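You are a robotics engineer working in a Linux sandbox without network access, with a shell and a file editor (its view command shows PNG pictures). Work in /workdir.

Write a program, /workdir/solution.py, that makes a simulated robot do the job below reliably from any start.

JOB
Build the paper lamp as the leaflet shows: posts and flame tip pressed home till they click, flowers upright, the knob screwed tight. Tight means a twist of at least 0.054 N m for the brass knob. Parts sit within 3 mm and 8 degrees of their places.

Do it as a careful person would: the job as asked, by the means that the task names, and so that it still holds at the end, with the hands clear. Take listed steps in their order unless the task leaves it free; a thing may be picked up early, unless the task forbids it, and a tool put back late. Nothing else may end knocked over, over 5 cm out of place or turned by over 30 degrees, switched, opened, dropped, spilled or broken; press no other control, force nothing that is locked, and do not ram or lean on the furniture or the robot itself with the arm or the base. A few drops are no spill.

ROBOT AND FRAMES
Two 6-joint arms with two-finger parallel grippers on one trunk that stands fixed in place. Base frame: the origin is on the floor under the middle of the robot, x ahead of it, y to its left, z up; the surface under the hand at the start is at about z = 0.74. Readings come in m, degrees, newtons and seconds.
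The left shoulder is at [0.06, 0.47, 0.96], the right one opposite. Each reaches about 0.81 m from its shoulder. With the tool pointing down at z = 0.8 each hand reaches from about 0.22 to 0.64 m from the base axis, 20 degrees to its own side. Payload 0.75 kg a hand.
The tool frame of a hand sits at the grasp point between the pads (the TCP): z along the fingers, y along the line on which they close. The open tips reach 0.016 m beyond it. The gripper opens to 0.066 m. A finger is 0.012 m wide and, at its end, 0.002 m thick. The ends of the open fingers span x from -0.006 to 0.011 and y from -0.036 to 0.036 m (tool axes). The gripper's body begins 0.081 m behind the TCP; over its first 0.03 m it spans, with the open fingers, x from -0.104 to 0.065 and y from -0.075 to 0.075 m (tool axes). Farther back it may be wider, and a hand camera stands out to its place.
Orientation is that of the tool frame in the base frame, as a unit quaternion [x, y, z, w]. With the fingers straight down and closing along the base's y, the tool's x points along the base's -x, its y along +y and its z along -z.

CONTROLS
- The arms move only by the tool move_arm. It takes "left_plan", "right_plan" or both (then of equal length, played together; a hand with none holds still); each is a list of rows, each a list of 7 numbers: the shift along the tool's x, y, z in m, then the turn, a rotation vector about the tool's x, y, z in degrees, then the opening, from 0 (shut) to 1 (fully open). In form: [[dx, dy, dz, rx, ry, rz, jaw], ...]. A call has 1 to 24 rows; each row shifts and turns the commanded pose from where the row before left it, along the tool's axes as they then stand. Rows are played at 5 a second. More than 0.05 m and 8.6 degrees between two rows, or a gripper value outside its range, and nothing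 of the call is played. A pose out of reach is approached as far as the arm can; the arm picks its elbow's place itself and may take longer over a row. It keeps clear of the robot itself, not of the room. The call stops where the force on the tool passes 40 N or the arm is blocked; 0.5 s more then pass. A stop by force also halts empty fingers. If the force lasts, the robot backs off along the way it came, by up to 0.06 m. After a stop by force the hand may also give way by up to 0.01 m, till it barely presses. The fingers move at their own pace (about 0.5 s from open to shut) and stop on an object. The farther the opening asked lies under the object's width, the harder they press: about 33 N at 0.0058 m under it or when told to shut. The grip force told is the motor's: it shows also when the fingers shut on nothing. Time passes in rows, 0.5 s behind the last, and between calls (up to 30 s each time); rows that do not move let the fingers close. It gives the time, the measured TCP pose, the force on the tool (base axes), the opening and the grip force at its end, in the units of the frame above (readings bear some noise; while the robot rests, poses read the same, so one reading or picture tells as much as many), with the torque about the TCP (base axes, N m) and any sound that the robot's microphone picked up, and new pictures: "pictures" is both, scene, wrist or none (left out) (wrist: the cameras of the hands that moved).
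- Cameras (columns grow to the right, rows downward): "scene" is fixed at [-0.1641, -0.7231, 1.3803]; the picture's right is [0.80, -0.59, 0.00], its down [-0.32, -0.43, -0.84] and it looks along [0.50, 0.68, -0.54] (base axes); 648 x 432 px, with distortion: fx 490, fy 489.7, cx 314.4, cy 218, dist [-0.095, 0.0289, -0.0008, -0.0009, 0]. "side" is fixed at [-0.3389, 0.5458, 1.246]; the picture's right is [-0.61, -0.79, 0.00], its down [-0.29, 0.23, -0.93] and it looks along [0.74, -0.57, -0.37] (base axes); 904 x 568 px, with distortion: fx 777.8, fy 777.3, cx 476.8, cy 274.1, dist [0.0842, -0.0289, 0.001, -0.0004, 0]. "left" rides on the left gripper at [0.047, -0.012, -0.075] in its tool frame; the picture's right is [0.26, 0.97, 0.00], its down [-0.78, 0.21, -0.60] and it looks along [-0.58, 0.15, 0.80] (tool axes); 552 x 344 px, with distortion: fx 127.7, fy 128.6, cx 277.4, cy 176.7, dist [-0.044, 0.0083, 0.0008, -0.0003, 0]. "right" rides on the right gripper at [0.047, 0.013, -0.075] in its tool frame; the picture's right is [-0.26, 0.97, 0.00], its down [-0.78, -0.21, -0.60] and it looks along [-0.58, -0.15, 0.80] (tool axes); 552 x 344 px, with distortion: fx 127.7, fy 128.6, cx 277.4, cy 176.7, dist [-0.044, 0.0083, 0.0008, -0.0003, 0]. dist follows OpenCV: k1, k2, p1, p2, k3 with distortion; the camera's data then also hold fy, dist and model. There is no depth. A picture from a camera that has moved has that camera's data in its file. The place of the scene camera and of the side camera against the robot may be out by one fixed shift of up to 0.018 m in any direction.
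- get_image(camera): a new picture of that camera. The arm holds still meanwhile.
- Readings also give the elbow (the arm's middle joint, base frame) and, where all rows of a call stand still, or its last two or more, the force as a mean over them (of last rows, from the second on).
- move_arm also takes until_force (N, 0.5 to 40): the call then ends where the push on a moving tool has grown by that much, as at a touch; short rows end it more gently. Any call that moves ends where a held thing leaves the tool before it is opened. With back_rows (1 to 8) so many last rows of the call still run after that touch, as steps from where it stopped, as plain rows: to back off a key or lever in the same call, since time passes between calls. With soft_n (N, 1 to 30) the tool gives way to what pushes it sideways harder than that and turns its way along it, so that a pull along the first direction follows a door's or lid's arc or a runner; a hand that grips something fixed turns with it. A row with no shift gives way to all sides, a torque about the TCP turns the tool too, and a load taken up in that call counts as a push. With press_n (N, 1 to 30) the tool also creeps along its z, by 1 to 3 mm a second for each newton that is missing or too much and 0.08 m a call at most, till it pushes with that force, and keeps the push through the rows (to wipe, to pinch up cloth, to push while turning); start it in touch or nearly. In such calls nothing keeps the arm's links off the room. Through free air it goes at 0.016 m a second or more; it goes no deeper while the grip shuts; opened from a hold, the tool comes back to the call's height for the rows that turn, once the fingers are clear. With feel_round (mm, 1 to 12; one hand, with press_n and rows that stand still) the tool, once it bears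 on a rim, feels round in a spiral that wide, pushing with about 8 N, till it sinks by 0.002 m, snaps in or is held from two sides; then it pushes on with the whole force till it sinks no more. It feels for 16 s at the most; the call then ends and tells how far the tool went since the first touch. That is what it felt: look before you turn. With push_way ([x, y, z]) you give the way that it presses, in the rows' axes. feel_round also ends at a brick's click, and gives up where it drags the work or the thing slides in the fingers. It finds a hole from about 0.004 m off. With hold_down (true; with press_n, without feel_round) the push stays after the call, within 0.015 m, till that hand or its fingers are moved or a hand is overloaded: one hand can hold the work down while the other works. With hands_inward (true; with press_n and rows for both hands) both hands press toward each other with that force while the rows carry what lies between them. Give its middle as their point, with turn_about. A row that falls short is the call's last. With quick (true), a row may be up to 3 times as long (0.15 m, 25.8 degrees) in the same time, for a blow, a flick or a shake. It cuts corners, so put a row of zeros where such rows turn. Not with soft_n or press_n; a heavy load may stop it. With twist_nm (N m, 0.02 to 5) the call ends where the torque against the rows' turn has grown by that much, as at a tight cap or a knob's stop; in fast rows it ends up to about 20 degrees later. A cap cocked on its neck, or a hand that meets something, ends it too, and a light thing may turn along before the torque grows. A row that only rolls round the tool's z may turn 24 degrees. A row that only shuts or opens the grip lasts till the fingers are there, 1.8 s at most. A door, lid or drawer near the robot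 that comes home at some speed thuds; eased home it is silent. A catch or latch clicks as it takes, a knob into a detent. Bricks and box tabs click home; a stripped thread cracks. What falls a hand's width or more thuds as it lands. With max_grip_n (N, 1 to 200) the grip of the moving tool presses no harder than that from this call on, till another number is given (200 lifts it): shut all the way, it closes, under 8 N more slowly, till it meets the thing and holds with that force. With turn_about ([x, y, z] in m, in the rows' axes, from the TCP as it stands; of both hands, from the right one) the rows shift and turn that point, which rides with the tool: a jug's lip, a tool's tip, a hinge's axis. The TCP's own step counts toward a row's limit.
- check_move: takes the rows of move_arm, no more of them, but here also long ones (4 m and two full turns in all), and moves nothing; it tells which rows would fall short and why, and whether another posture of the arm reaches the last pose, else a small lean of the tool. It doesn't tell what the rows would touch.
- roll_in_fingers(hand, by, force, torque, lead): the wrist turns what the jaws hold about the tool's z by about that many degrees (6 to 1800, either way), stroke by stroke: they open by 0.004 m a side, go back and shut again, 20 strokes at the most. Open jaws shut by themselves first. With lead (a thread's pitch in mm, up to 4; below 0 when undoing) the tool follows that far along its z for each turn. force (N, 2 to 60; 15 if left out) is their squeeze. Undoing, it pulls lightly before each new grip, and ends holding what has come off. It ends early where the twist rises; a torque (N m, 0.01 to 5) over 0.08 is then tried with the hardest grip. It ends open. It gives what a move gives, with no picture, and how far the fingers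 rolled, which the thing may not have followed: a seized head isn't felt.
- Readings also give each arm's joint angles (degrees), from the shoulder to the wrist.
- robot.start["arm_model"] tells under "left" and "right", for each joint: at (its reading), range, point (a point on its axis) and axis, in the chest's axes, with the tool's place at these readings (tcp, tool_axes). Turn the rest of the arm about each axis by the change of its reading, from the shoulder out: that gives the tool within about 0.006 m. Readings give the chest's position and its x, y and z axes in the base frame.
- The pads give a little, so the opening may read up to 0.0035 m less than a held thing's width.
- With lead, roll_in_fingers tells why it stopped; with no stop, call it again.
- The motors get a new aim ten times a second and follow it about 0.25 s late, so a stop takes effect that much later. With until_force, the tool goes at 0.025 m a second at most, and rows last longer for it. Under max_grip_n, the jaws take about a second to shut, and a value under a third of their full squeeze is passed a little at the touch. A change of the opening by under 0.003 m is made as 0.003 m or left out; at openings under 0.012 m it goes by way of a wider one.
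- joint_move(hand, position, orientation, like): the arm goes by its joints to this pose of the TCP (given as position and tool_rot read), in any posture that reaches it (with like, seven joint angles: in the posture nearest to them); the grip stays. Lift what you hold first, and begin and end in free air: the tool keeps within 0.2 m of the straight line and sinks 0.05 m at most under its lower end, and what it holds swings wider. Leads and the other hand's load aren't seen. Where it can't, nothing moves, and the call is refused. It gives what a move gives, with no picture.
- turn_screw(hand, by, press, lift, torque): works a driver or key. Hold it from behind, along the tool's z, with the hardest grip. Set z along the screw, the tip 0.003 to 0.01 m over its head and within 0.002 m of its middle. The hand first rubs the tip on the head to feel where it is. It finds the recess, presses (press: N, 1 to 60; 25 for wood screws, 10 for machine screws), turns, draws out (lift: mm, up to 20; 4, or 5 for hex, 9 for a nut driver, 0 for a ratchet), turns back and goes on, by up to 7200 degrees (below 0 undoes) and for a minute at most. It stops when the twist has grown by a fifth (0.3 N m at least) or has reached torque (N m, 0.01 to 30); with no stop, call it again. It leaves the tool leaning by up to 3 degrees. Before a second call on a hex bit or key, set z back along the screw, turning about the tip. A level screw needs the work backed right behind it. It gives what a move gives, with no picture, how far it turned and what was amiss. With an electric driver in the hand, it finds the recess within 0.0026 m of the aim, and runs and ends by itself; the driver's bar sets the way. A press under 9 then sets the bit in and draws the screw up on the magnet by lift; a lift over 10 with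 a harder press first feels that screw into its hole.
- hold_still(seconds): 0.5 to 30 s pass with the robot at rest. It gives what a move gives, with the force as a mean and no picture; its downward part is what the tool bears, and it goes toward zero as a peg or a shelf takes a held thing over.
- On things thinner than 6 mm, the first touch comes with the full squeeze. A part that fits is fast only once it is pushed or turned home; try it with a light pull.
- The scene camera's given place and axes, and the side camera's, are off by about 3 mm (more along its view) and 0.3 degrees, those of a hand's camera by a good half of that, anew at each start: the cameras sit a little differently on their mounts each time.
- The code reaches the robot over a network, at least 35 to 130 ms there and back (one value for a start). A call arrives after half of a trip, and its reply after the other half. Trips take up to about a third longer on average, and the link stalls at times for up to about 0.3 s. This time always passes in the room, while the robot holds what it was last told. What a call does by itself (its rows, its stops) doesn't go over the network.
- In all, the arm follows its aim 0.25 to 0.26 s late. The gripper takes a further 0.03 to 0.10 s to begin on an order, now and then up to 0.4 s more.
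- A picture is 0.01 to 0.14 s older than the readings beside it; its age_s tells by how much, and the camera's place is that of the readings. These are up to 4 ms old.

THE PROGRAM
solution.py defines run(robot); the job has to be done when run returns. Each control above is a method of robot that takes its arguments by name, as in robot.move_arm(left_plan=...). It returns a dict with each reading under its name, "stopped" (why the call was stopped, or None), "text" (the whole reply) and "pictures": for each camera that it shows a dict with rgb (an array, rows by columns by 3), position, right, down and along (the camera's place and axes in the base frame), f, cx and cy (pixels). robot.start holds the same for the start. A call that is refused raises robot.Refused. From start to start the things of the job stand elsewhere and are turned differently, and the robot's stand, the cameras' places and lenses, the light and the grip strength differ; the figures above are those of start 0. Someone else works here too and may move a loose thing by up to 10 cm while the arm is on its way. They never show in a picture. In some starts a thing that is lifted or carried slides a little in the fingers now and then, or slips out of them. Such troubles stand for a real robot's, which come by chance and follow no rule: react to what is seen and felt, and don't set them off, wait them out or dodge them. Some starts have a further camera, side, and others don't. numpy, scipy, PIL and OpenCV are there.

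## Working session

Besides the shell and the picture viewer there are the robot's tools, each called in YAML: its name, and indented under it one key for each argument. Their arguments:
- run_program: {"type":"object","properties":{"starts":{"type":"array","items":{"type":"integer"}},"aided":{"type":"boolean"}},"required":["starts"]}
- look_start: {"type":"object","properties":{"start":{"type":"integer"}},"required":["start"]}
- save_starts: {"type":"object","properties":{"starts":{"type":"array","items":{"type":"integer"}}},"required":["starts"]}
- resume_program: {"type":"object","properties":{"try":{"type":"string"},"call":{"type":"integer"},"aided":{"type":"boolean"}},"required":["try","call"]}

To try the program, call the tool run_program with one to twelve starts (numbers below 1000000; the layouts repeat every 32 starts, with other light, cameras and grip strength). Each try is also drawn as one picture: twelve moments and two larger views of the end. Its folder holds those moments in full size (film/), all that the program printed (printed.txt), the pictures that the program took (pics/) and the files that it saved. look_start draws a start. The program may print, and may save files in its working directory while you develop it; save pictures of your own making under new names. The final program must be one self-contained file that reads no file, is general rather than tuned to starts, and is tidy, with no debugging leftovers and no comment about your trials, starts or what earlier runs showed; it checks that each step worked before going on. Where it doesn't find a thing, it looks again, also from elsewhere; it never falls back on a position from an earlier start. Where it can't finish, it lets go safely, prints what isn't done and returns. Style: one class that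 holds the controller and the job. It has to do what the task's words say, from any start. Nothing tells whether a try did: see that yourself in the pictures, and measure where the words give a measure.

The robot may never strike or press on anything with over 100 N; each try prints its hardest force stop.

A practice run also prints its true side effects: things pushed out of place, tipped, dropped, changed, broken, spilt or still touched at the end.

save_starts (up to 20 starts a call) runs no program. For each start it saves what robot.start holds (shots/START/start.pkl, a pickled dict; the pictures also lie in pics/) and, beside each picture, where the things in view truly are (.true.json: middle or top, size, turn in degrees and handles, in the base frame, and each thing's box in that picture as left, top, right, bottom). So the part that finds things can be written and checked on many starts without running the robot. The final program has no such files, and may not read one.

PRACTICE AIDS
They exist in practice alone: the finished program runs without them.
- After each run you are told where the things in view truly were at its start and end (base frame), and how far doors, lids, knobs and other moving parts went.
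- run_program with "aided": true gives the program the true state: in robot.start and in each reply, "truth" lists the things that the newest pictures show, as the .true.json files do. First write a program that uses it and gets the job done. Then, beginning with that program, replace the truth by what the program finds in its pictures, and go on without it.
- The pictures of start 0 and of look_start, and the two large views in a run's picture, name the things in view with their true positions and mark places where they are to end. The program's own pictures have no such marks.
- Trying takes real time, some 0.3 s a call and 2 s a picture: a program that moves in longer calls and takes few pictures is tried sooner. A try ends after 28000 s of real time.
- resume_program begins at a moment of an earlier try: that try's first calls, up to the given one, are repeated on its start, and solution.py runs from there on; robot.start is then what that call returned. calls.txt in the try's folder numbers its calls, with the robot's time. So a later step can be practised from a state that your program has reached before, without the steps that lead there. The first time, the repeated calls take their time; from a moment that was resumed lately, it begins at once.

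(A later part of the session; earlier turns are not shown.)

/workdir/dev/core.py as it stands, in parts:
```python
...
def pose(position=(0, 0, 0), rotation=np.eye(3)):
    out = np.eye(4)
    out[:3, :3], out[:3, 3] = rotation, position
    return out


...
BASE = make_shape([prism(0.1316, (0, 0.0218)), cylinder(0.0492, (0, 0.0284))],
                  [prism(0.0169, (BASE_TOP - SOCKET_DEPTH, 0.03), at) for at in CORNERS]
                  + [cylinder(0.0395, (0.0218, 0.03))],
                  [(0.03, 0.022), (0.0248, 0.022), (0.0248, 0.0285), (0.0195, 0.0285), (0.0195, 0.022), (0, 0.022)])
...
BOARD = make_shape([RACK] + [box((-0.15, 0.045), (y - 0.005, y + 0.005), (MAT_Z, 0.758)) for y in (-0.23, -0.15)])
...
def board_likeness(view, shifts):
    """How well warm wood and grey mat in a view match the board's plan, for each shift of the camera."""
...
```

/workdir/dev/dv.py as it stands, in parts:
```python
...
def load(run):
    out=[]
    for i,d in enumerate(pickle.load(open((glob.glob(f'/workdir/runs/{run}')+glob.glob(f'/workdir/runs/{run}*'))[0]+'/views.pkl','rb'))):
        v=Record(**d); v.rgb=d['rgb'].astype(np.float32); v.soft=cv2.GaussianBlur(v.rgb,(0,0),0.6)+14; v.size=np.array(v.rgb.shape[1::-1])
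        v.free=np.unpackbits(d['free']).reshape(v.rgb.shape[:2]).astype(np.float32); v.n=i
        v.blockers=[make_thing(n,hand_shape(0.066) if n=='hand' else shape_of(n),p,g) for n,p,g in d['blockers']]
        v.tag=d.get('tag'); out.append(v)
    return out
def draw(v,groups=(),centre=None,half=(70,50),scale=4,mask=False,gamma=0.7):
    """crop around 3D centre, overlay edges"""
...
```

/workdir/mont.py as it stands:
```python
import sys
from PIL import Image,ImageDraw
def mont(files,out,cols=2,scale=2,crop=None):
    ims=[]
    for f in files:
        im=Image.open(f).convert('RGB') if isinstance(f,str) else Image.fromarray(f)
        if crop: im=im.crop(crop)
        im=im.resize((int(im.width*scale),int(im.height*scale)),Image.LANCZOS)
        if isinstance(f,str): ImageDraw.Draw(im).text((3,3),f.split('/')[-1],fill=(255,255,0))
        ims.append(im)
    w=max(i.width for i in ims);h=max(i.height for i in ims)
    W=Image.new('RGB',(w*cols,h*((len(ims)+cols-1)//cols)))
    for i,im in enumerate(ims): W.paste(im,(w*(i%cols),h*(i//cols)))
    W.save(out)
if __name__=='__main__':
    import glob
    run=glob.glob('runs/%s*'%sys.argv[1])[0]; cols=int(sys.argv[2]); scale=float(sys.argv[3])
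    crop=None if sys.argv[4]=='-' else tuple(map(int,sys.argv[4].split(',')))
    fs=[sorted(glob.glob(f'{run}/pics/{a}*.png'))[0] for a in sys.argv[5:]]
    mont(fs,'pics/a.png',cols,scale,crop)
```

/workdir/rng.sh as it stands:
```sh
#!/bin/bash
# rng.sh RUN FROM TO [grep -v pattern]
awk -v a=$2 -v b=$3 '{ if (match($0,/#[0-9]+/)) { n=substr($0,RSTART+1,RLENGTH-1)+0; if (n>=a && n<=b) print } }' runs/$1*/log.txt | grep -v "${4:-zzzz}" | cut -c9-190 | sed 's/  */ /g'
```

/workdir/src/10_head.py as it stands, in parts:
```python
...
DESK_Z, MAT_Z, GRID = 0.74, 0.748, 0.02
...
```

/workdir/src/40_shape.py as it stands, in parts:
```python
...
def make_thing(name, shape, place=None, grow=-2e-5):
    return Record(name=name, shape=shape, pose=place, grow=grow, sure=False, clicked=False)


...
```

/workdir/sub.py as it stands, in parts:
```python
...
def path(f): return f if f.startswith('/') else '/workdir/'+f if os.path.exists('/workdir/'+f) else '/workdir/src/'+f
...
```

```bash
cd /workdir && ./rng.sh 038_start21 0 140 | head -120; cat src/55_find.py src/70_see.py
```

```text
#4] look 0 right sure [ 0.26 -9.42 -0.86 -1.08 -0.59 2.34]
#7] look 1 right sure [-2.79 0.00 0.94 0.20 0.28 -0.07]
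#10] look 2 right sure [-1.46 -1.43 0.49 -0.03 -0.15 0.11]
#13] look 3 right sure [-0.19 -0.86 0.35 0.36 -0.53 -0.28]
#16] look 4 right sure [ 0.35 -0.58 -0.33 -0.09 -0.05 -0.04]
#21] look 5 left sure [ -1.87 -17.64 -0.06 1.30 -3.22 2.82]
#24] look 6 left sure [-9.05 -2.99 -1.97 1.04 0.01 -0.27]
#27] look 7 left sure [ 3.94 0.07 1.67 -0.50 -0.03 -0.01]
#30] look 8 left sure [ 6.25 -1.73 -0.48 0.28 -0.63 0.10]
#32] look 9 left sure [ 6.99 -0.47 -1.84 0.07 -0.36 -0.05]
#32] found lid 0.87 0.81 [ -20.61 -434.64 758.88]
#32] found candle 0.59 0.3 [-101.32 16.80 771.40]
#32] found flame 0.45 0.43 [-82.50 245.78 759.71]
#32] found knob 0.51 0.35 [-56.84 241.29 761.93]
#32] lamp 0.74 3090 [ 0.16 -0.03 748.52] -0.12 [ 0.03 0.02 0.20 0.56 0.63 0.05]
#34] look 10 left sure [ 1.71 0.25 -0.76 -0.10 0.05 0.14]
#37] look 11 left sure [ 2.15 -4.30 -1.06 -0.54 -0.11 0.28]
#37] confirm candle 0.43 0.069 [ 8.41 5.95 -2.72]
#39] look 12 left sure [-0.22 -2.43 -1.22 -0.57 0.10 -0.21]
#42] look 13 left sure [-1.66 -0.46 -0.52 -0.17 0.24 0.18]
#45] look 14 left sure [ 1.34 7.11 -0.21 -1.84 0.98 -0.19]
#45] sighting candle 0.8 0.65 [-92.07 -49.52 770.30]
#48] look 15 left sure [-1.83 0.04 -1.13 -0.02 0.28 -0.09]
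#51] look 16 left sure [-4.38 0.26 -0.07 0.18 0.53 -0.12]
#51] confirm candle 0.6 0.49 [-1.26 0.67 1.83]
#51] route candle 0.43 right right 30.0 30.0
#57] look 17 right sure [ 1.00 -0.52 -1.13 -0.12 -0.32 -0.21]
#57] take candle 0.32 70 [-1.40 1.17 -0.04]
#57] TROUBLE the candle is not where it was
#62] look 18 left sure [ 1.41 0.86 -1.29 0.07 -0.06 -0.34]
#65] look 19 left sure [-3.17 -0.88 -1.05 -0.28 0.35 0.21]
#65] confirm candle 0.8 0.61 [-0.36 0.13 1.07]
#65] route candle 0.43 right right 30.0 30.0
#71] look 20 right sure [-0.13 0.67 -0.05 0.05 -0.16 -0.00]
#71] take candle 0.35 76 [-2.26 0.37 -0.09]
#71] TROUBLE the candle is not where it was
#76] look 21 left sure [ 1.89 0.77 -0.92 0.15 -0.04 -0.34]
#79] look 22 left sure [-2.27 0.51 -0.46 -0.74 0.41 0.03]
#79] confirm candle 0.78 0.59 [ 0.01 0.29 0.06]
#79] route candle 0.43 right right 30.0 30.0
#85] look 23 right sure [-0.07 0.29 0.01 -0.06 -0.20 0.05]
#85] take candle 0.37 81 [-2.02 0.56 -0.06]
#85] TROUBLE the candle is not where it was
#90] look 24 left sure [ 1.53 0.60 -0.51 0.22 -0.11 -0.29]
#93] look 25 left sure [-2.04 -0.32 -0.53 -0.41 0.26 0.18]
#93] confirm candle 0.79 0.58 [-0.19 -0.44 -0.32]
#93] route candle 0.42 right right 30.0 30.0
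#99] look 26 right sure [-0.06 0.60 0.08 0.13 -0.08 0.18]
#99] take candle 0.33 75 [-2.03 0.36 -0.03]
#99] TROUBLE the candle is not where it was
#104] look 27 left sure [ 1.82 0.37 -0.58 0.29 -0.09 -0.05]
#107] look 28 left sure [-1.79 -0.33 -0.86 -0.32 0.25 0.05]
#107] confirm candle 0.84 0.64 [ 0.46 0.26 -0.09]
#107] route candle 0.43 right right 30.0 30.0
#113] look 29 right sure [ 0.34 0.73 -0.13 0.01 -0.14 0.08]
#113] take candle 0.34 76 [-1.68 0.06 -0.08]
#113] TROUBLE the candle is not where it was
#118] look 30 left sure [ 0.38 0.13 0.57 0.20 0.03 -0.23]
#121] look 31 left sure [-2.32 -0.37 0.27 -0.08 0.21 -0.25]
#121] confirm candle 0.68 0.51 [ 0.01 -0.22 -0.46]
#121] route candle 0.42 right right 30.0 30.0
#127] look 32 right sure [-0.04 0.41 0.18 0.12 -0.07 0.07]
#127] take candle 0.33 74 [-1.39 0.18 -0.06]
#127] TROUBLE the candle is not where it was
#127] GAVE UP the candle is not where it was Traceback (most recent call last):


# Finding loose parts: colour tells where to try, edges tell which part it is and how it lies.

def rests(*leans):
    """The turns in which a part can lie, from pairs of a lean in degrees and a count of headings."""
    return [turn(Z * 2 * np.pi * k / count) @ turn(Y * rad(lean)) for lean, count in leans for k in range(count)]


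def looks(tint, steady, other=()):
    """A part's colour, the turns in which it may be put down, and the others in which it may be found."""
    return Record(tint=tint, steady=steady, rests=[*steady, *other])


LOOKS = {"candle": looks("pale", rests((0, 1)), rests((90, 8), (-18, 1))),
         "flame": looks("yellow", rests((86, 12)), rests((106, 12), (0, 1))),
         "knob": looks("yellow", rests((0, 1), (68, 8)), rests((180, 1))),
         "lid": looks("dark", rests((0, 48))[:12]),
         "base": looks("dark", rests((0, 48))[:12]),
         "pane": looks("wood", [], [turn(Z * rad(a)) @ turn(X * np.pi / 2) for a in range(0, 180, 10)]),
         "post": looks("dark", rests((90, 36)))}


def tint(view, points, kind):
    """How far, from 0 to 1, the picture at these points has a part's colour, and how far glare lets that be told."""
    colour = sample(view.soft, project(view, points))
    r, g, b = np.log(colour / view.grey).T
    red, yellow = r - g, g - b
    trust = np.where((colour.min(1) > 225) & (kind != "pale"), 0.1, 1.0)
    return np.clip({"yellow": (yellow - 1.3 * red - 0.1) / 0.15,
                    "wood": (yellow - 0.05) / 0.15,
                    "dark": np.minimum((red - yellow) / 0.05, (red - 0.06) / 0.06),
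                    "pale": (b + 0.2 - 3 * np.maximum(red - 0.1, 0) - 2 * np.maximum(yellow - 0.18, 0)
                             + 3 * np.clip(yellow - 0.02, 0, 0.08)) / 0.7}[kind], 0, 1), trust


def resting(shape, rotation, place):
    """The pose of a shape that lies on the mat or the desk with its middle over a place."""
    ground = MAT_Z if (np.abs(place - MAT_MIDDLE) < MAT_HALF).all() else DESK_Z
    middle = rotation @ shape.middle
    return pose([*(place - middle[:2]), ground - (shape.skin @ rotation[2]).min()], rotation)


def middle_of(thing):
    return apply(thing.pose, thing.shape.middle)


def kind_of(thing):
    return thing.name.split()[0]


def others_in(view, thing):
    return [other for other in view.blockers if other.name != thing.name]


def contrast(views, thing):
    """By how much a thing's outline, where it is thought to be, holds more of its colour than the rim round it."""
    size, local, sums = norm(thing.shape.high - thing.shape.low) / 2 + 0.003, inverse(thing.pose), np.zeros((2, 2))
    disc = np.stack(np.meshgrid(*[np.linspace(-size, size, 30)] * 2), -1).reshape(-1, 2)
    for view in views:
        eye = view.pose[:3, 3]
        points = middle_of(thing) + disc @ np.linalg.svd([middle_of(thing) - eye])[2][1:]
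        points = points[unblocked(view, points, others_in(view, thing))]
        inner, outer = (hidden(thing.shape, apply(local, eye), apply(local, 2 * points - eye), grow) for grow in (0, 0.004))
        colour, trust = tint(view, points, LOOKS[kind_of(thing)].tint)
        sums += [[colour[part] @ trust[part], trust[part].sum()] for part in (inner, outer & ~inner)]
    return (sums[:, 0] / (sums[:, 1] + 3)) @ [1, -1]


def fit_part(views, thing, shift, lean):
    """An edge fit of a single part that may be off by this much (m, degrees), with its contrast."""
    spin = lean if kind_of(thing) in ("base", "lid", "post", "pane") else 0
    fit = fit_edges(views, [thing], leeway(shift, lean, spin, thing.pose[:3, :3]), middle_of(thing))
    fit.contrast = contrast(views, copy_at(thing, fit.pose))
    return fit


def sightings(views, thing, count=4):
    """Fits of a part at the places where the views show most of its colour, best first."""
    look, shape, step = LOOKS[kind_of(thing)], thing.shape, 0.003
    cells = np.stack(np.meshgrid(np.arange(-0.21, 0.095, step), np.arange(-0.53, 0.47, step), indexing="ij"), -1)
    level = MAT_Z + 0.55 * (shape.high - shape.low).min()
    points, total, known = np.c_[cells.reshape(-1, 2), np.full(cells.size // 2, level)], 0.0, 1e-9
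    for view in views:
        way = view.pose[:3, 3] - points
        colour, trust = tint(view, points, look.tint)
        weight = trust * unblocked(view, points, others_in(view, thing)) * way[:, 2] ** 4 / norm(way, axis=1) ** 6
        total, known = total + weight * colour, known + weight
    plan, known = ((each.reshape(cells.shape[:2])).astype(np.float32) for each in (total / known, known > 0.3))
    reach = np.arange(-33, 34) * step
    patch = np.stack(np.meshgrid(reach, reach, [0.0], indexing="ij"), -1).reshape(-1, 3)
    answers = []
    for rotation in look.rests:
        local = inverse(resting(shape, rotation, np.zeros(2)))
        inner = hidden(shape, apply(local, Z * 9), apply(local, patch + Z * DESK_Z)).reshape(67, 67).astype(np.float32)
        outer = cv2.dilate(inner, cv2.getStructuringElement(cv2.MORPH_ELLIPSE, (7, 7))) - inner
        inside, around = (cv2.filter2D(plan * known, -1, mask, borderType=0)
                          / (cv2.filter2D(known, -1, mask, borderType=0) + 0.15 * mask.sum()) for mask in (inner, outer))
        answers.append((inside - around) * (cv2.filter2D(known, -1, inner, borderType=0) > 0.5 * inner.sum()))
    answers, fits, first = np.array(answers), [], np.max(answers)
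    for _ in range(count):
        best = answers.max()
        if best < (0.4 * first if fits else 0.06):
            break
        place = cells[np.unravel_index(answers.max(0).argmax(), plan.shape)]
        near = norm(cells - place, axis=-1) < 0.008
        nearest = sorted(views, key=lambda view: norm(view.pose[:3, 3] - [*place, level]) + (
            not unblocked(view, np.array([[*place, level]]), others_in(view, thing))[0]))[:3]
        for k in np.argsort(-answers[:, near].max(1))[:8]:
            if answers[k, near].max() > 0.75 * best:
                guess = resting(shape, look.rests[k], cells[near][answers[k, near].argmax()])
                fit = fit_part(nearest, copy_at(thing, guess), 0.0035, 9 if shape.high[2] > 0.02 else 3)
                fits.append(fit)
        answers[:, norm(cells - place, axis=-1) < 0.02] = 0
    return sorted(fits, key=lambda fit: -fit.quality * fit.contrast)

    # Looking.

    def snap(self, arm):
        """A picture of the hand's camera, with the pose that the calibration gives it."""
        view = make_view(self.listen(self.robot.get_image(camera=arm.side))["pictures"][arm.side])
        arm.q = joints_near(arm.side, arm.q, view.pose @ inverse(arm.mount), (1e4, 1e4))
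        opening, other = round(arm.width, 3), self.other(arm)
        if opening not in arm.masks:
            arm.masks[opening] = past_fingers(view, arm.eye, opening)
        view.free, view.pose, view.grey, view.opening = arm.masks[opening], self.camera_at(arm, arm.q), arm.grey, arm.width
        view.blockers = [self.board, make_thing("hand", hand_shape(other.width), self.tool(other), 0.002)]
        return view

    def look(self, arm):
        """A picture whose pose is put right on the mat's grid, which also calibrates the arm."""
        view = self.snap(arm)
        marks, slope = grid_marks(view), self.model_slope(arm, arm.q)
        if arm.anchor is None:
            fit = self.search_grid(arm, view, marks, 11)
        else:
            cover = [make_thing(thing.name, thing.shape, thing.pose, 0.002) for thing in self.things if thing.pose is not None]
            bare = unblocked(view, at_height(view.pose, marks.ray, MAT_Z + 0.0025), view.blockers + cover)
            marks = Record(**{key: column[bare] for key, column in vars(marks).items()})
            weight = np.linalg.inv(slope @ arm.covariance @ slope.T + 2 * MODEL_SCATTER)
            fit = fit_grid(marks, view.pose, (view.pose, weight))
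            if fit.share < 0.65:
                far = self.search_grid(arm, view, marks, 3)
                fit = far if far.share > 0.7 and far.hits > 1.3 * fit.hits + 150 else fit
        view.sure = fit.hits > 100 and fit.share > 0.6
        if view.sure:
            self.learn(arm, fit)
            view.pose = self.camera_at(arm, arm.q)
            cells = np.floor((fit.points[:, :2] - MAT_MIDDLE) / GRID)
            cells, counts = np.unique(cells, axis=0, return_counts=True)
            middles = (cells[counts > 3] + 0.5) * GRID + MAT_MIDDLE
            if len(middles) > 15:
                middles = project(view, np.c_[middles, np.full(len(middles), MAT_Z)])
                view.grey = arm.grey = np.median(sample(view.soft, middles), axis=0)
        self.carry_along(arm)
        view.blockers += [copy_at(thing, thing.pose) for thing in self.things if thing.pose is not None]
        return view

    def search_grid(self, arm, view, marks, span):
        """Finds the grid from far off; at first sight the board's outline tells which cell is which."""
        fits = [fit_grid(marks, guess) for guess in grid_guesses(marks, view.pose, self.tool(arm)[:3, 3], span)]
        fit = max(fits, key=lambda each: each.hits, default=Record(hits=0, share=0.0))
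        if arm.anchor is None and fit.hits:
            cells = GRID * np.array([(i, j, 0) for i in range(-3, 4) for j in range(-3, 4)])
            likeness = board_likeness(Record(**{**vars(view), "pose": fit.pose}), cells)
            fit = fit_grid(marks, shifted(fit.pose, cells[likeness.argmax()]))
        return fit

    def viewpoints(self, arm, point, span, shun, across):
        """Joint readings to see a point from about this far: unlike the views to shun, from above or along an axis."""
        found = []
        for azimuth, tilt, farther in itertools.product(range(-120, 121, 20), range(-20, 76, 15), (1.0, 1.25, 1.6, 2.0)):
            axes, sight = tool_pose(point, azimuth, tilt), unit(np.array([-0.26, -0.06 * MIRROR[arm.side], 1.0]))
            way = axes[:3, :3] @ sight
            if across is None and tilt > 60 or across is not None and abs(way @ across) < 0.45:
                continue
            q = self.solve(arm, shifted(axes, -axes[:3, :3] @ (arm.eye[:3, 3] + farther * span * sight)))
            if q is not None and self.comfort(q) > 3:
                alike = sum(max(0.0, 1 - norm(way - unit(point - view.pose[:3, 3])) / 0.6) for view in shun)
                apt = way[2] if across is None else 0.7 * way[2] - abs(way @ across)
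                found.append((2 * (apt + alike + farther) + 0.15 * norm(q - arm.q) - 0.01 * min(self.comfort(q), 25), q))
        tall = [thing for thing in self.things if thing.pose is not None and thing is not arm.held
                and distance(thing.shape, apply(inverse(thing.pose), point)) > 0.004]
        if self.lamp and distance(BASE, apply(inverse(self.lamp[0].pose), point)) < 0.004:
            tall = [thing for thing in tall if not self.built_in(thing)]
        for _, q in sorted(found, key=lambda each: each[0]):
            eye = self.camera_at(arm, q)[:3, 3]
            if self.clearance(arm, [q])[0] > 0.025 and not any(
                    hidden(t.shape, apply(inverse(t.pose), eye), apply(inverse(t.pose), [point]), 0.003)[0] for t in tall):
                yield q

    def inspect(self, arm, point, span, shun=(), across=None):
        """A view of a point from about this far, or None where the arm cannot get one."""
        for q in itertools.islice(self.viewpoints(arm, np.asarray(point, float), span, shun, across), 1):
            self.travel(arm, q)
            return self.look(arm)
        return None

    def find_board(self):
        """Places the board roughly, from the first pictures of all cameras."""
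        shifts = np.array([(-x, -y, 0) for x in np.arange(0.3, 0.7, 0.02) for y in np.arange(-0.3, 0.3, 0.02)])
        likeness = 0.0
        for name, picture in self.robot.start["pictures"].items():
            view = make_view(picture)
            if name in MIRROR:
                view.free = past_fingers(view, getattr(self, name).eye, FULL_OPENING)
            likeness = likeness + board_likeness(view, shifts)
        for arm in self.arms:
            arm.errors[12:] = shifts[likeness.argmax()]

    def calibrate(self, arm, points):
        """Looks over the arm's side of the board; the views also show where the camera sits on the hand."""
        views = []
        for point in points:
            view = self.inspect(arm, [*point, MAT_Z], 0.23 if views else 0.27, views[-1:])
            views += [view] if view and view.sure else []
        if len(views) < 2:
            raise Stuck("the %s hand's camera does not find the craft board" % arm.side)
        own = [Record(**{**vars(view), "pose": arm.eye, "free": np.ones_like(view.free), "blockers": []})
               for view in views]
        fit = fit_edges(own, [make_thing("fingers", finger_edges(arm.width), np.eye(4))], leeway(0.002, 0, 0))
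        if fit.quality > 0.5:
            arm.eye, arm.masks = inverse(fit.pose) @ arm.eye, {}
        return views
```

View /workdir/runs/038_start21/film.png

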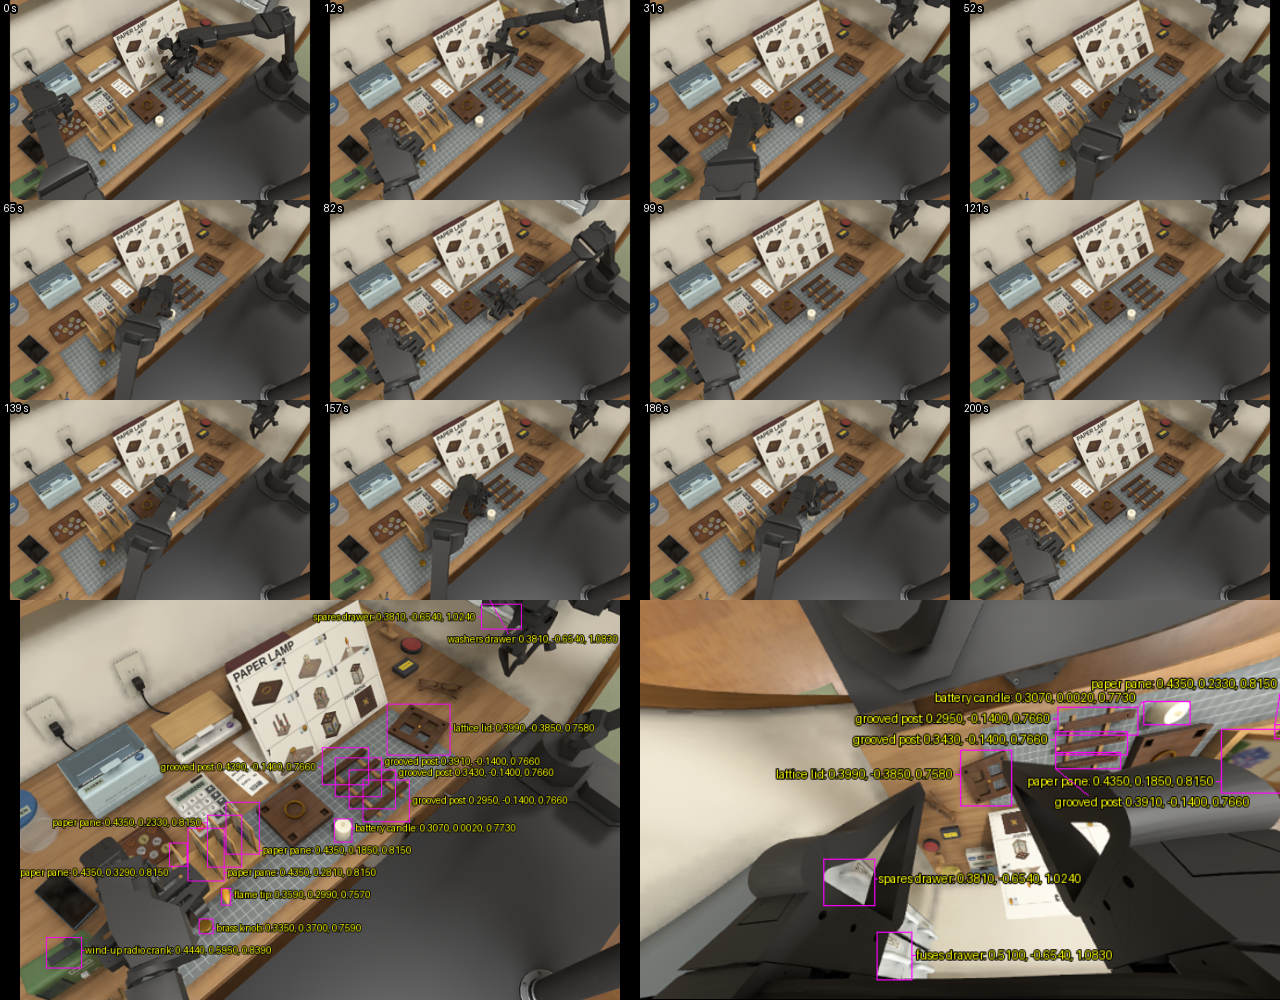

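```bash
cd /workdir && cat dev/dv.py dev/show.py; cat src/30_camera.py; sed -n 1,120p src/60_arm.py
```

```text
import pickle,numpy as np,sys,glob,json,time
sys.path.insert(0,'/workdir/dev');sys.path.insert(0,'/workdir')
from core import *
import core
from mont import mont
np.set_printoptions(precision=2,suppress=True,linewidth=200,floatmode='fixed',sign=' ')
def mmdeg(t): return np.r_[t[:3]*1000,deg(t[3:])]
def shape_of(n):
    n=n.rstrip('0123456789 ').split()[-1].upper()
    return getattr(core,n,None)
def load(run):
    out=[]
    for i,d in enumerate(pickle.load(open((glob.glob(f'/workdir/runs/{run}')+glob.glob(f'/workdir/runs/{run}*'))[0]+'/views.pkl','rb'))):
        v=Record(**d); v.rgb=d['rgb'].astype(np.float32); v.soft=cv2.GaussianBlur(v.rgb,(0,0),0.6)+14; v.size=np.array(v.rgb.shape[1::-1])
        v.free=np.unpackbits(d['free']).reshape(v.rgb.shape[:2]).astype(np.float32); v.n=i
        v.blockers=[make_thing(n,hand_shape(0.066) if n=='hand' else shape_of(n),p,g) for n,p,g in d['blockers']]
        v.tag=d.get('tag'); out.append(v)
    return out
def draw(v,groups=(),centre=None,half=(70,50),scale=4,mask=False,gamma=0.7):
    """crop around 3D centre, overlay edges"""
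    c=v.size/2 if centre is None else project(v,np.array(centre,float)); 
    if centre is None: half=(v.size[0]//2,v.size[1]//2)
    o=np.round(c-half).astype(int)
    M=np.array([[scale,0,(0.5-o[0])*scale-.5],[0,scale,(0.5-o[1])*scale-.5]],float)
    src=255*(v.rgb/255)**gamma
    if mask: src=src*(0.6+0.4*v.free[...,None])+(1-v.free[...,None])*[0,0,60]
    im=cv2.warpAffine(src,M,(int(2*half[0]*scale),int(2*half[1]*scale)),flags=cv2.INTER_CUBIC).clip(0,255).astype(np.uint8)
    for g,col in zip(groups,[(255,0,0),(0,255,0),(0,255,255),(255,0,255)]*5):
        P=visible_edges(v,g)[0] if isinstance(g,list) else g
        for p in project(v,P)@M[:,:2].T+M[:,2]: cv2.circle(im,tuple(np.round(p).astype(int)),1 if scale>=4 else 0,col,-1)
    cv2.putText(im,str(v.n),(3,14),0,0.5,(255,255,0))
    return im
# show.py run half scale cols n1 n2 ... : crops round the held part's origin (or TCP) with overlays
from dv import *
run=sys.argv[1]; h=int(sys.argv[2]); sc=float(sys.argv[3]); cols=int(sys.argv[4]); V=load(run); ims=[]
for a in sys.argv[5:]:
    v=V[int(a.rstrip('r'))]; held=[b for b in v.blockers if b.name==v.held]; lamp=[b for b in v.blockers if b.name in v.lamp]
    c=held[0].pose[:3,3] if held else v.tool[:3,3]
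    ims.append(draw(v,[] if a.endswith('r') else [g for g in (held,lamp) if g],c if h else None,(h,int(h*0.8)),sc))
mont(ims,'/workdir/pics/a.png',cols,1)


# A view is a picture with its lens and the camera's pose.

def make_view(picture):
    u, _, vt = np.linalg.svd(np.c_[picture["right"], picture["down"], picture["along"]])
    rgb = np.asarray(picture["rgb"], np.float32)
    return Record(rgb=rgb, soft=cv2.GaussianBlur(rgb, (0, 0), 0.6) + 14, pose=pose(picture["position"], u @ vt),
                  focal=np.array([picture["f"], picture.get("fy", picture["f"])]),
                  centre=np.array([picture["cx"], picture["cy"]]), lens=np.array(picture.get("dist", [0.0] * 5), float),
                  size=np.array(rgb.shape[1::-1]), free=np.ones(rgb.shape[:2], np.float32), blockers=[],
                  grey=np.full(3, 128.0))


def distort(lens, xy):
    k1, k2, p1, p2, k3 = lens
    x, y = xy[..., 0], xy[..., 1]
    r = x * x + y * y
    gain = 1 + r * (k1 + r * (k2 + r * k3))
    return np.stack([x * gain + 2 * p1 * x * y + p2 * (r + 2 * x * x),
                     y * gain + 2 * p2 * x * y + p1 * (r + 2 * y * y)], -1)


def project(view, points, camera=None):
    local = apply(inverse(view.pose if camera is None else camera), points)
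    xy = local[..., :2] / np.maximum(local[..., 2:], 1e-4)
    limit = 1.25 * norm(view.size / 2 / view.focal)
    xy = xy * np.minimum(1, limit / np.maximum(norm(xy, axis=-1, keepdims=True), 1e-9))
    return distort(view.lens, xy) * view.focal + view.centre


def rays(view, pixels):
    """Unit rays in the camera's axes."""
    goal = (np.asarray(pixels, float) - view.centre) / view.focal
    xy = goal.copy()
    for _ in range(16):
        xy += 0.6 * (goal - distort(view.lens, xy))
    return unit(np.concatenate([xy, np.ones_like(xy[..., :1])], -1))


def at_height(camera, directions, height):
    world = directions @ camera[:3, :3].T
    return camera[:3, 3] + world * (height - camera[2, 3]) / np.minimum(world[..., 2:], -1e-3)


def sample(image, pixels, border=cv2.BORDER_REPLICATE):
    flat = np.asarray(pixels, np.float32).reshape(-1, 2)
    grid = np.pad(flat, ((0, -len(flat) % 512 + 512), (0, 0))).reshape(-1, 512, 2)
    out = cv2.remap(image, grid[..., 0], grid[..., 1], cv2.INTER_LINEAR, borderMode=border)
    return out.reshape(-1, *image.shape[2:])[:len(flat)].reshape(*np.shape(pixels)[:-1], *image.shape[2:])


def in_sight(view, pixels):
    return sample(view.free, pixels, cv2.BORDER_CONSTANT) > 0.99


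def past_fingers(view, eye, opening):
    """The mask of the pixels that a hand's own fingers leave free; eye is the camera in the tool frame."""
    pixels = np.stack(np.meshgrid(*(np.arange(0.5, size, 2) for size in view.size)), -1)
    ways = (rays(view, pixels) @ eye[:3, :3].T).astype(np.float32)
    free = ways[..., 2] > 0.03
    for corners, side in itertools.product(FINGER_BODIES, (-1, 1)):
        planes = ConvexHull((corners + Y * opening / 2) * [1, side, 1]).equations
        rate = ways @ planes[:, :3].T.astype(np.float32)
        reach = (0.0007 - planes[:, 3] - planes[:, :3] @ eye[:3, 3]) / np.where(rate == 0, 1e-9, rate)
        free &= np.where(rate < 0, reach, 0).max(-1) > np.where(rate > 0, reach, 1).min(-1)
    return cv2.resize(free.astype(np.float32), tuple(view.size))


def grid_marks(view):
    """Points on thin pale lines: their rays, the normals of the lines' planes, a pixel's angle."""
    smooth = cv2.GaussianBlur(np.log(view.rgb.mean(2) + 12), (0, 0), 1.1)
    gx, gy, xx, yy, xy = (cv2.Sobel(smooth, cv2.CV_32F, a, b) / c
                          for a, b, c in ((1, 0, 8), (0, 1, 8), (2, 0, 4), (0, 2, 4), (1, 1, 4)))
    mean, spread = (xx + yy) / 2, np.hypot((xx - yy) / 2, xy)
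    crest = mean - spread
    colour = cv2.GaussianBlur(view.rgb, (0, 0), 1.5)
    found = (crest < -0.004) & (np.abs(mean + spread) < -0.45 * crest) & (colour.mean(2) > 35)
    found &= (np.ptp(colour, axis=2) < 0.25 * (colour.max(2) + 8)) & (view.free > 0.99)
    found[:3] = found[-3:] = found[:, :3] = found[:, -3:] = False
    row, column = np.nonzero(found)
    skew, stretch = (cv2.GaussianBlur(a * (crest < 0), (0, 0), 1.5)[found] for a in (xy, xx - yy))
    angle = 0.5 * np.arctan2(-2 * skew, -stretch)
    across = np.c_[np.cos(angle), np.sin(angle)]
    step = across * (-(np.c_[gx[found], gy[found]] * across).sum(1) / crest[found])[:, None]
    near = (np.abs(step) < 0.6).all(1)
    pixels, across = (np.c_[column, row] + step)[near], across[near]
    ray = rays(view, pixels)
    normal = unit(np.cross(ray, rays(view, pixels + across[:, ::-1] * [1, -1])))
    return Record(ray=ray, normal=normal, pixel=np.abs((rays(view, pixels + across) * normal).sum(1)))


def over_mat(marks, camera, margin):
    place = at_height(camera, marks.ray, MAT_Z)[:, :2] - MAT_MIDDLE
    return (np.abs(place) < MAT_HALF + margin).all(1) & (marks.ray @ camera[2, :3] < -0.2)


def grid_guesses(marks, camera, pivot, span):
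    """Camera poses, turned about the pivot by up to span degrees, in which the marks repeat like the grid."""
    normal, ray = marks.normal @ camera[:3, :3].T, marks.ray @ camera[:3, :3].T
    use = over_mat(marks, camera, 0.03) & (np.abs(normal[:, :2]).min(1) < 0.25) & (ray[:, 2] < -0.45)
    use = np.nonzero(use)[0][::max(1, use.sum() // 1200)]
    if len(use) < 30:
        return []
    family = np.abs(normal[use, 0]) < np.abs(normal[use, 1])
    steps = rad(np.linspace(-span, span, 2 * int(np.ceil(span / 1.6)) + 1))
    tries = np.array(list(itertools.product(steps, repeat=3)))
    turns = Rotation.from_rotvec(tries[norm(tries, axis=1) <= 1.15 * rad(span)]).as_matrix()
    places = pivot + turns @ (camera[:3, 3] - pivot)
    turned = np.einsum("gij,nj->gni", turns, ray[use])
    bins, extent, spectra = 2048, 12.0, []
    for axis in (0, 1):
        part = turned[:, family == axis]
        index = np.round(part[..., axis] / -part[..., 2] / extent * bins).astype(int) % bins
        counts = np.bincount((index + bins * np.arange(len(turns))[:, None]).ravel(), minlength=bins * len(turns))
        spectra.append(np.fft.rfft(counts.reshape(-1, bins), axis=1)[:, :400])
    heights = MAT_Z + np.arange(400) / extent * GRID
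    score = (np.abs(spectra[0]) + np.abs(spectra[1])) * (np.abs(heights - places[:, 2:]) < 0.002 * span + 0.004)
    guesses = []
    for g in np.argsort(-score.max(1))[:3]:
        k = score[g].argmax()
        place = MAT_MIDDLE + np.angle([spectra[0][g, k], spectra[1][g, k]]) / (2 * np.pi) * GRID
        place = places[g, :2] + wrap(place - places[g, :2], GRID)
        guesses.append(pose([*place, heights[k]], turns[g] @ camera[:3, :3]))
    return guesses


def fit_grid(marks, camera, prior=None, scales=(2.5, 1.5, 1.0, 0.7, 0.5, 0.4, 0.4)):
    """Refines a camera pose on the grid; prior is a pose and its information matrix."""
    mean, weight = prior or (camera, np.diag([1e2] * 3 + [1.0] * 3))
    for scale in scales:
        normal = marks.normal @ camera[:3, :3].T
        use = over_mat(marks, camera, -0.006) & (np.abs(normal[:, :2]).min(1) < 0.12)
        axis = (np.abs(normal[use, 0]) < np.abs(normal[use, 1])).astype(int)
        each, eye = np.arange(len(axis)), camera[:3, 3]
        ray, point = marks.ray[use] @ camera[:3, :3].T, at_height(camera, marks.ray[use], MAT_Z)
        to_line = np.zeros((len(axis), 3))
        to_line[each, axis] = point[each, axis] - wrap(point[each, axis] - MAT_MIDDLE[axis], GRID) - eye[axis]
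        to_line[:, 2] = MAT_Z - eye[2]
        plane = np.cross(np.eye(3)[1 - axis], unit(to_line)) / marks.pixel[use, None]
        error, slope = (plane * ray).sum(1), np.c_[plane / norm(point - eye, axis=1)[:, None], np.cross(ray, plane)]
        resolved = GRID * np.abs(slope[each, axis]) > 3.5
        trust = 0.5 * resolved / (1 + (error / scale) ** 2) ** 2
        information = slope.T @ (slope * trust[:, None])
        pull = weight @ twist_between(camera, mean) - slope.T @ (trust * error)
        camera = twisted(camera, np.linalg.solve(information + weight, pull))
    hits = (np.abs(error) < 0.7) & resolved
    return Record(pose=camera, hits=int(hits.sum()), share=hits.sum() / max(resolved.sum(), 1), points=point[hits],
                  information=information)


class Stuck(Exception):
    """A step cannot be done from here."""


class Unreachable(Stuck):
    """The robot would not play a move; nothing of it was sent."""


class LampBuilder:
    """The controller of both arms and the job. All poses are in the board's frame."""

    def __init__(self, robot):
        self.robot, self.reply, self.random = robot, robot.start, np.random.default_rng(0)
        self.left, self.right = self.arms = [self.make_arm(side) for side in ("left", "right")]
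        self.take_readings(robot.start)
        for arm in self.arms:
            self.lose_command(arm)
        self.board, self.things, self.lamp, self.twists = make_thing("board", BOARD, np.eye(4)), [], [], []

    def other(self, arm):
        return self.left if arm is self.right else self.right

    # Calibration: from the motors' readings to the true poses of the camera and the fingers.

    def make_arm(self, side):
        start = self.robot.start
        read = pose(start[side + "_position"], Rotation.from_quat(start[side + "_tool_rot"]).as_matrix())
        mount = inverse(read) @ make_view(start["pictures"][side]).pose
        spread = np.r_[rad([1.5, 1, 1, 3, 2, 1]), [0.003] * 3, rad([0.5] * 3), 0.03, 0.03, 0.005]
        return Record(side=side, mount=mount, eye=mount.copy(), errors=np.zeros(15), covariance=np.diag(spread ** 2),
                      anchor=None, grey=np.full(3, 128.0), masks={}, jaw=1.0, held=None, grip=None,
                      way=HANDLING["candle"])

    @staticmethod
    def model_camera(arm, q):
        tool = chain(arm.side, q + arm.errors[:6])[0]
        return shifted(tool @ pose(arm.errors[6:9], turn(arm.errors[9:12])) @ arm.mount, arm.errors[12:])

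    def model_slope(self, arm, q):
        """How the camera moves with each error: joint offsets, the tool's offset, the robot's place."""
        tool, camera = chain(arm.side, q + arm.errors[:6])[0], self.model_camera(arm, q)
        axes, lever = tool[:3, :3], camera[:3, 3] - arm.errors[12:] - tool[:3, 3]
        slope = np.zeros((6, 15))
        slope[:, :6] = jacobian(arm.side, q + arm.errors[:6], tool[:3, 3] + lever)
        slope[:3, 6:9], slope[:3, 9:12], slope[3:, 9:12] = axes, np.cross(axes.T, lever).T, axes
        slope[:3, 12:] = np.eye(3)
        return slope

    def camera_at(self, arm, q):
        """The model's camera pose, corrected by the last sighting as far as that was near."""
        camera = self.model_camera(arm, q)
        if arm.anchor is None:
            return camera
        return twisted(camera, arm.anchor[1] * np.exp(-(norm(q - arm.anchor[0]) / 0.5) ** 2))

    def tool(self, arm, q=None):
        return self.camera_at(arm, arm.q if q is None else q) @ inverse(arm.eye)

    def solve(self, arm, tool):
        """The joint readings at which the fingers truly have this pose, or None."""
        ideal = tool @ arm.eye @ inverse(pose(arm.errors[6:9], turn(arm.errors[9:12])) @ arm.mount)
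        ideal = shifted(ideal, -arm.errors[12:])
        for _ in range(2):
            q = joints_for(arm.side, ideal)
            if q is None:
                return None
            q = q - arm.errors[:6]
            if not ((q > JOINT_LOW) & (q < JOINT_HIGH)).all():
                return None
            if arm.anchor is None or norm(q - arm.anchor[0]) > 1:
                break
            ideal = twisted(ideal, twist_between(self.tool(arm, q), tool))
        return q

    def learn(self, arm, fit):
        """Adds a true camera pose to the arm's calibration."""
        q, noise = arm.q.copy(), np.linalg.inv(fit.information + np.eye(6))
        slope, miss = self.model_slope(arm, q), twist_between(self.model_camera(arm, q), fit.pose)
        gain = arm.covariance @ slope.T @ np.linalg.inv(slope @ arm.covariance @ slope.T + MODEL_SCATTER + noise)
        arm.errors = arm.errors + gain @ miss
        arm.covariance = arm.covariance - gain @ slope @ arm.covariance + np.eye(15) * 4e-9
        miss = twist_between(self.model_camera(arm, q), fit.pose)
        arm.anchor = (q, MODEL_SCATTER @ np.linalg.solve(MODEL_SCATTER + noise, miss))

    def listen(self, reply):
        """Puts a click in a reply down to the part in the hand."""
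        if any(line.startswith("heard") and ("snap" in line or "click" in line) for line in reply["text"].splitlines()):
            for arm in self.arms:
                if arm.held is not None and self.gap_round(arm.held, arm.held.pose, self.lamp) < 0.005:
                    arm.held.clicked = True
        return reply

    def take_readings(self, reply):
        self.reply = reply
        for arm in self.arms:
            read = pose(reply[arm.side + "_position"], Rotation.from_quat(reply[arm.side + "_tool_rot"]).as_matrix())
            arm.q = joints_near(arm.side, rad(np.delete(reply[arm.side + "_joint angles"], 2)), read, (1e4, 1e3))
            arm.width, arm.squeeze = reply[arm.side + "_width"], reply[arm.side + "_finger_force"]
            self.carry_along(arm)
        self.listen(reply)

    def carry_along(self, arm):
        if arm.held is not None:
            arm.held.pose = self.tool(arm) @ arm.grip

    # Motion: joint paths with the friction's dead band added, sent as rows.

    @staticmethod
    def lose_command(arm):
        """The robot has set the commanded pose itself: it lies somewhere near the readings."""
        arm.aim = arm.q + dead_band(arm.side, arm.q)[0]
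        slope = jacobian(arm.side, arm.q, SHOULDER[arm.side])
        arm.doubt = slope @ slope.T * rad(1.0) ** 2 + np.eye(6) * 1e-5

    @staticmethod
    def track_command(arm, way, moved):
        """Corrects the commanded pose as it is kept here, from where a free move came to rest."""
        middle, half = dead_band(arm.side, arm.q)
```

```bash
cd /workdir && grep -n "def board_likeness" -A24 src/*.py | cut -d- -f3- ; cat > dev/t_cell.py <<'EOF'
from dv import *
V=load(sys.argv[1]); ims=[]
base=make_thing('base',BASE,pose(Z*MAT_Z)); board=make_thing('board',BOARD,np.eye(4))
for n in map(int,sys.argv[2:]):
    v=V[n]; ims.append(draw(v,[[board],[base]],None,scale=1.2))
mont(ims,'/workdir/pics/a.png',2,1)
EOF
cd dev && python3 t_cell.py 038_start21 5 6 7 8 9 18
```

```text
src/50_parts.py:68:def board_likeness(view, shifts):
    """How well warm wood and grey mat in a view match the board's plan, for each shift of the camera."""
    points = np.array([(x, y, MAT_Z) for x in np.arange(-0.18, 0.1, 0.01) for y in np.arange(-0.455, 0.46, 0.014)])
    warm = (np.abs(points[:, :2] - MAT_MIDDLE) > MAT_HALF).any(1)
    points[warm, 2] = DESK_Z
    for block in (*BOARD.solids, prism(0.132, (0, MAT_Z + BASE_TOP))):
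        on = ((points[:, :2] > block.low[:2]) & (points[:, :2] < block.high[:2])).all(1)
        points[on, 2], warm[on] = block.high[2], True
    pixels = project(view, points - np.asarray(shifts)[:, None])
    colour = sample(view.soft, pixels)
    weight = in_sight(view, pixels) * (colour.mean(-1) > 60) + 1e-6
    warmth = np.log(colour[..., 0] / colour[..., 2])
    a, b = (c - (c * weight).sum(1, keepdims=True) / weight.sum(1, keepdims=True) for c in (warmth, warm + 0 * warmth))
    return (a * b * weight).sum(1) / np.sqrt((a * a * weight).sum(1) * len(points) + 1e-9)
```

View /workdir/pics/a.png

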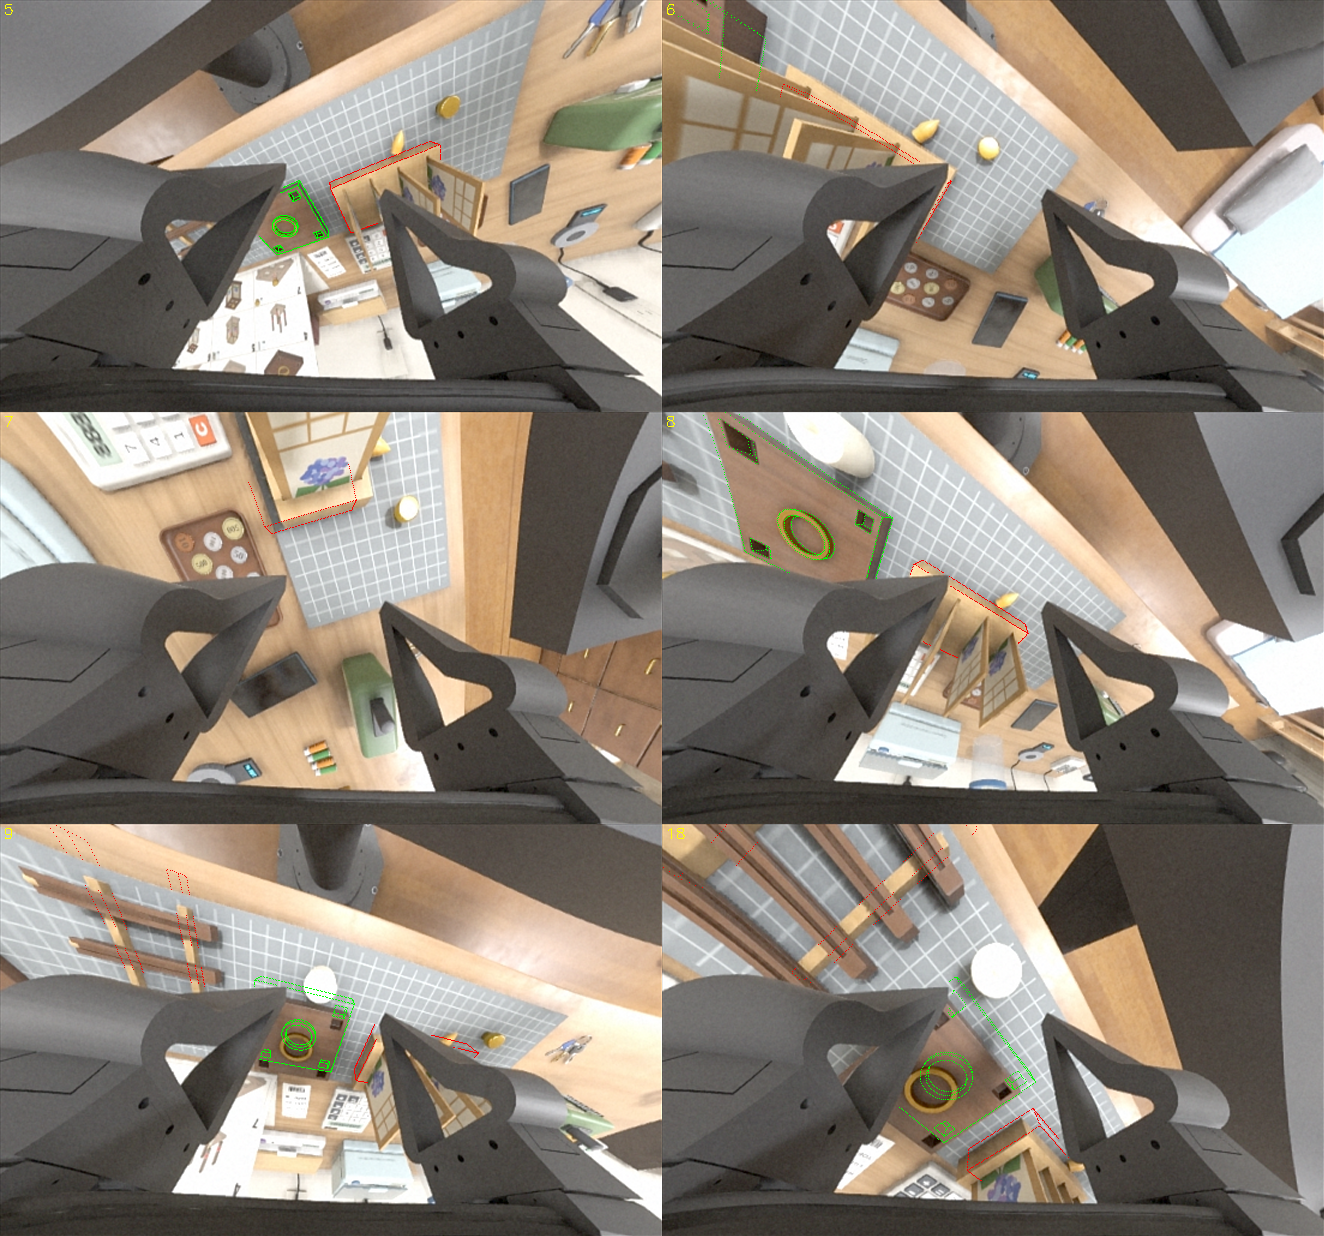

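```bash
cd /workdir/dev && cat > t_cell2.py <<'EOF'
from dv import *
import os
cells=GRID*np.array([(i,j,0) for i in (0,-1,1) for j in (0,-1,1)])
out=[]
for run in sorted(sum([glob.glob('/workdir/runs/%s_*'%a) for a in sys.argv[1:]],[])):
    name=os.path.basename(run)
    try: D=pickle.load(open(run+'/views.pkl','rb'))
    except Exception: continue
    rows=[]
    for i,d in enumerate(D):
        if not d['sure']: continue
        v=Record(**d); v.rgb=d['rgb'].astype(np.float32); v.soft=cv2.GaussianBlur(v.rgb,(0,0),0.6)+14; v.size=np.array(v.rgb.shape[1::-1])
        v.free=np.unpackbits(d['free']).reshape(v.rgb.shape[:2]).astype(np.float32)
        L=board_likeness(v,cells); rows.append((i,L[0],L[1:].max()-L[0],L[1:].argmax()+1))
    rows=np.array(rows)
    print(name,'first10',np.round(rows[:10,2],3).tolist(),'rest: n',len(rows)-10,'>0:',(rows[10:,2]>0).sum(),'max %.3f'%rows[10:,2].max())
EOF
python3 t_cell2.py 038 034 033
```

```text
033_start18 first10 [-0.039, -0.026, -0.025, -0.005, -0.022, -0.019, -0.0, 0.019, -0.004, -0.021] rest: n 155 >0: 55 max 0.047
033_start33 first10 [-0.051, -0.028, -0.024, -0.008, -0.02, -0.001, 0.0, 0.003, -0.008, -0.008] rest: n 229 >0: 81 max 0.037
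033_start35 first10 [-0.035, -0.02, -0.021, -0.013, -0.019, -0.011, 0.001, 0.014, -0.013, -0.014] rest: n 183 >0: 61 max 0.027
033_start36 first10 [-0.047, -0.03, -0.038, -0.005, -0.019, -0.006, 0.003, 0.027, -0.012, -0.012] rest: n 128 >0: 42 max 0.017
033_start39 first10 [-0.047, -0.037, -0.021, -0.011, -0.013, -0.014, 0.004, 0.023, -0.008, -0.046] rest: n 157 >0: 56 max 0.024
033_start41 first10 [-0.029, -0.024, -0.021, -0.003, -0.006, -0.007, 0.003, 0.015, -0.004, -0.013] rest: n 279 >0: 138 max 0.018
033_start51 first10 [-0.044, -0.032, -0.027, -0.01, -0.017, -0.017, -0.012, 0.02, 0.002, -0.023] rest: n 160 >0: 65 max 0.033
033_start9 first10 [-0.029, -0.024, -0.019, 0.004, -0.003, -0.008, 0.004, 0.006, -0.014, 0.001] rest: n 229 >0: 105 max 0.022
034_start36 first10 [-0.047, -0.03, -0.039, -0.007, -0.019, -0.007, 0.003, 0.017, -0.014, -0.016] rest: n 178 >0: 50 max 0.027
034_start40 first10 [-0.037, -0.01, -0.014, -0.007, -0.022, -0.019, -0.001, 0.012, -0.018, -0.018] rest: n 152 >0: 39 max 0.024
034_start41 first10 [-0.03, -0.025, -0.023, -0.001, -0.005, -0.009, -0.0, 0.014, -0.006, -0.016] rest: n 11 >0: 1 max 0.016
034_start42 first10 [-0.056, -0.033, -0.028, -0.013, -0.023, -0.003, -0.0, 0.007, -0.005, -0.014] rest: n 170 >0: 66 max 0.046
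034_start46 first10 [-0.041, -0.041, -0.03, -0.013, -0.024, -0.017, -0.004, 0.025, -0.011, -0.039] rest: n 153 >0: 33 max 0.054
034_start9 first10 [-0.031, -0.026, -0.02, 0.004, -0.006, -0.008, 0.002, 0.008, -0.015, -0.002] rest: n 176 >0: 70 max 0.034
038_start20 first10 [-0.046, -0.035, -0.02, -0.01, -0.003, -0.015, -0.005, 0.013, -0.006, -0.009] rest: n 183 >0: 89 max 0.053
038_start21 first10 [-0.04, -0.027, -0.009, -0.009, -0.007, -0.017, 0.073, 0.086, -0.017, 0.051] rest: n 23 >0: 17 max 0.065
038_start22 first10 [-0.051, -0.029, -0.022, -0.011, -0.005, -0.01, -0.005, 0.025, -0.007, -0.011] rest: n 170 >0: 60 max 0.051
038_start23 first10 [-0.056, -0.03, -0.022, -0.01, -0.021, -0.014, 0.005, 0.014, -0.019, -0.029] rest: n 194 >0: 96 max 0.048
038_start24 first10 [-0.062, -0.028, -0.024, -0.016, -0.023, -0.018, -0.007, 0.021, -0.012, -0.012] rest: n 183 >0: 70 max 0.052
038_start25 first10 [-0.049, -0.028, -0.023, -0.011, -0.021, -0.014, 0.001, 0.029, -0.007, -0.043] rest: n 159 >0: 52 max 0.051
038_start41 first10 [-0.03, -0.025, -0.023, -0.003, -0.007, -0.01, -0.0, 0.014, -0.006, -0.015] rest: n 179 >0: 65 max 0.053
```

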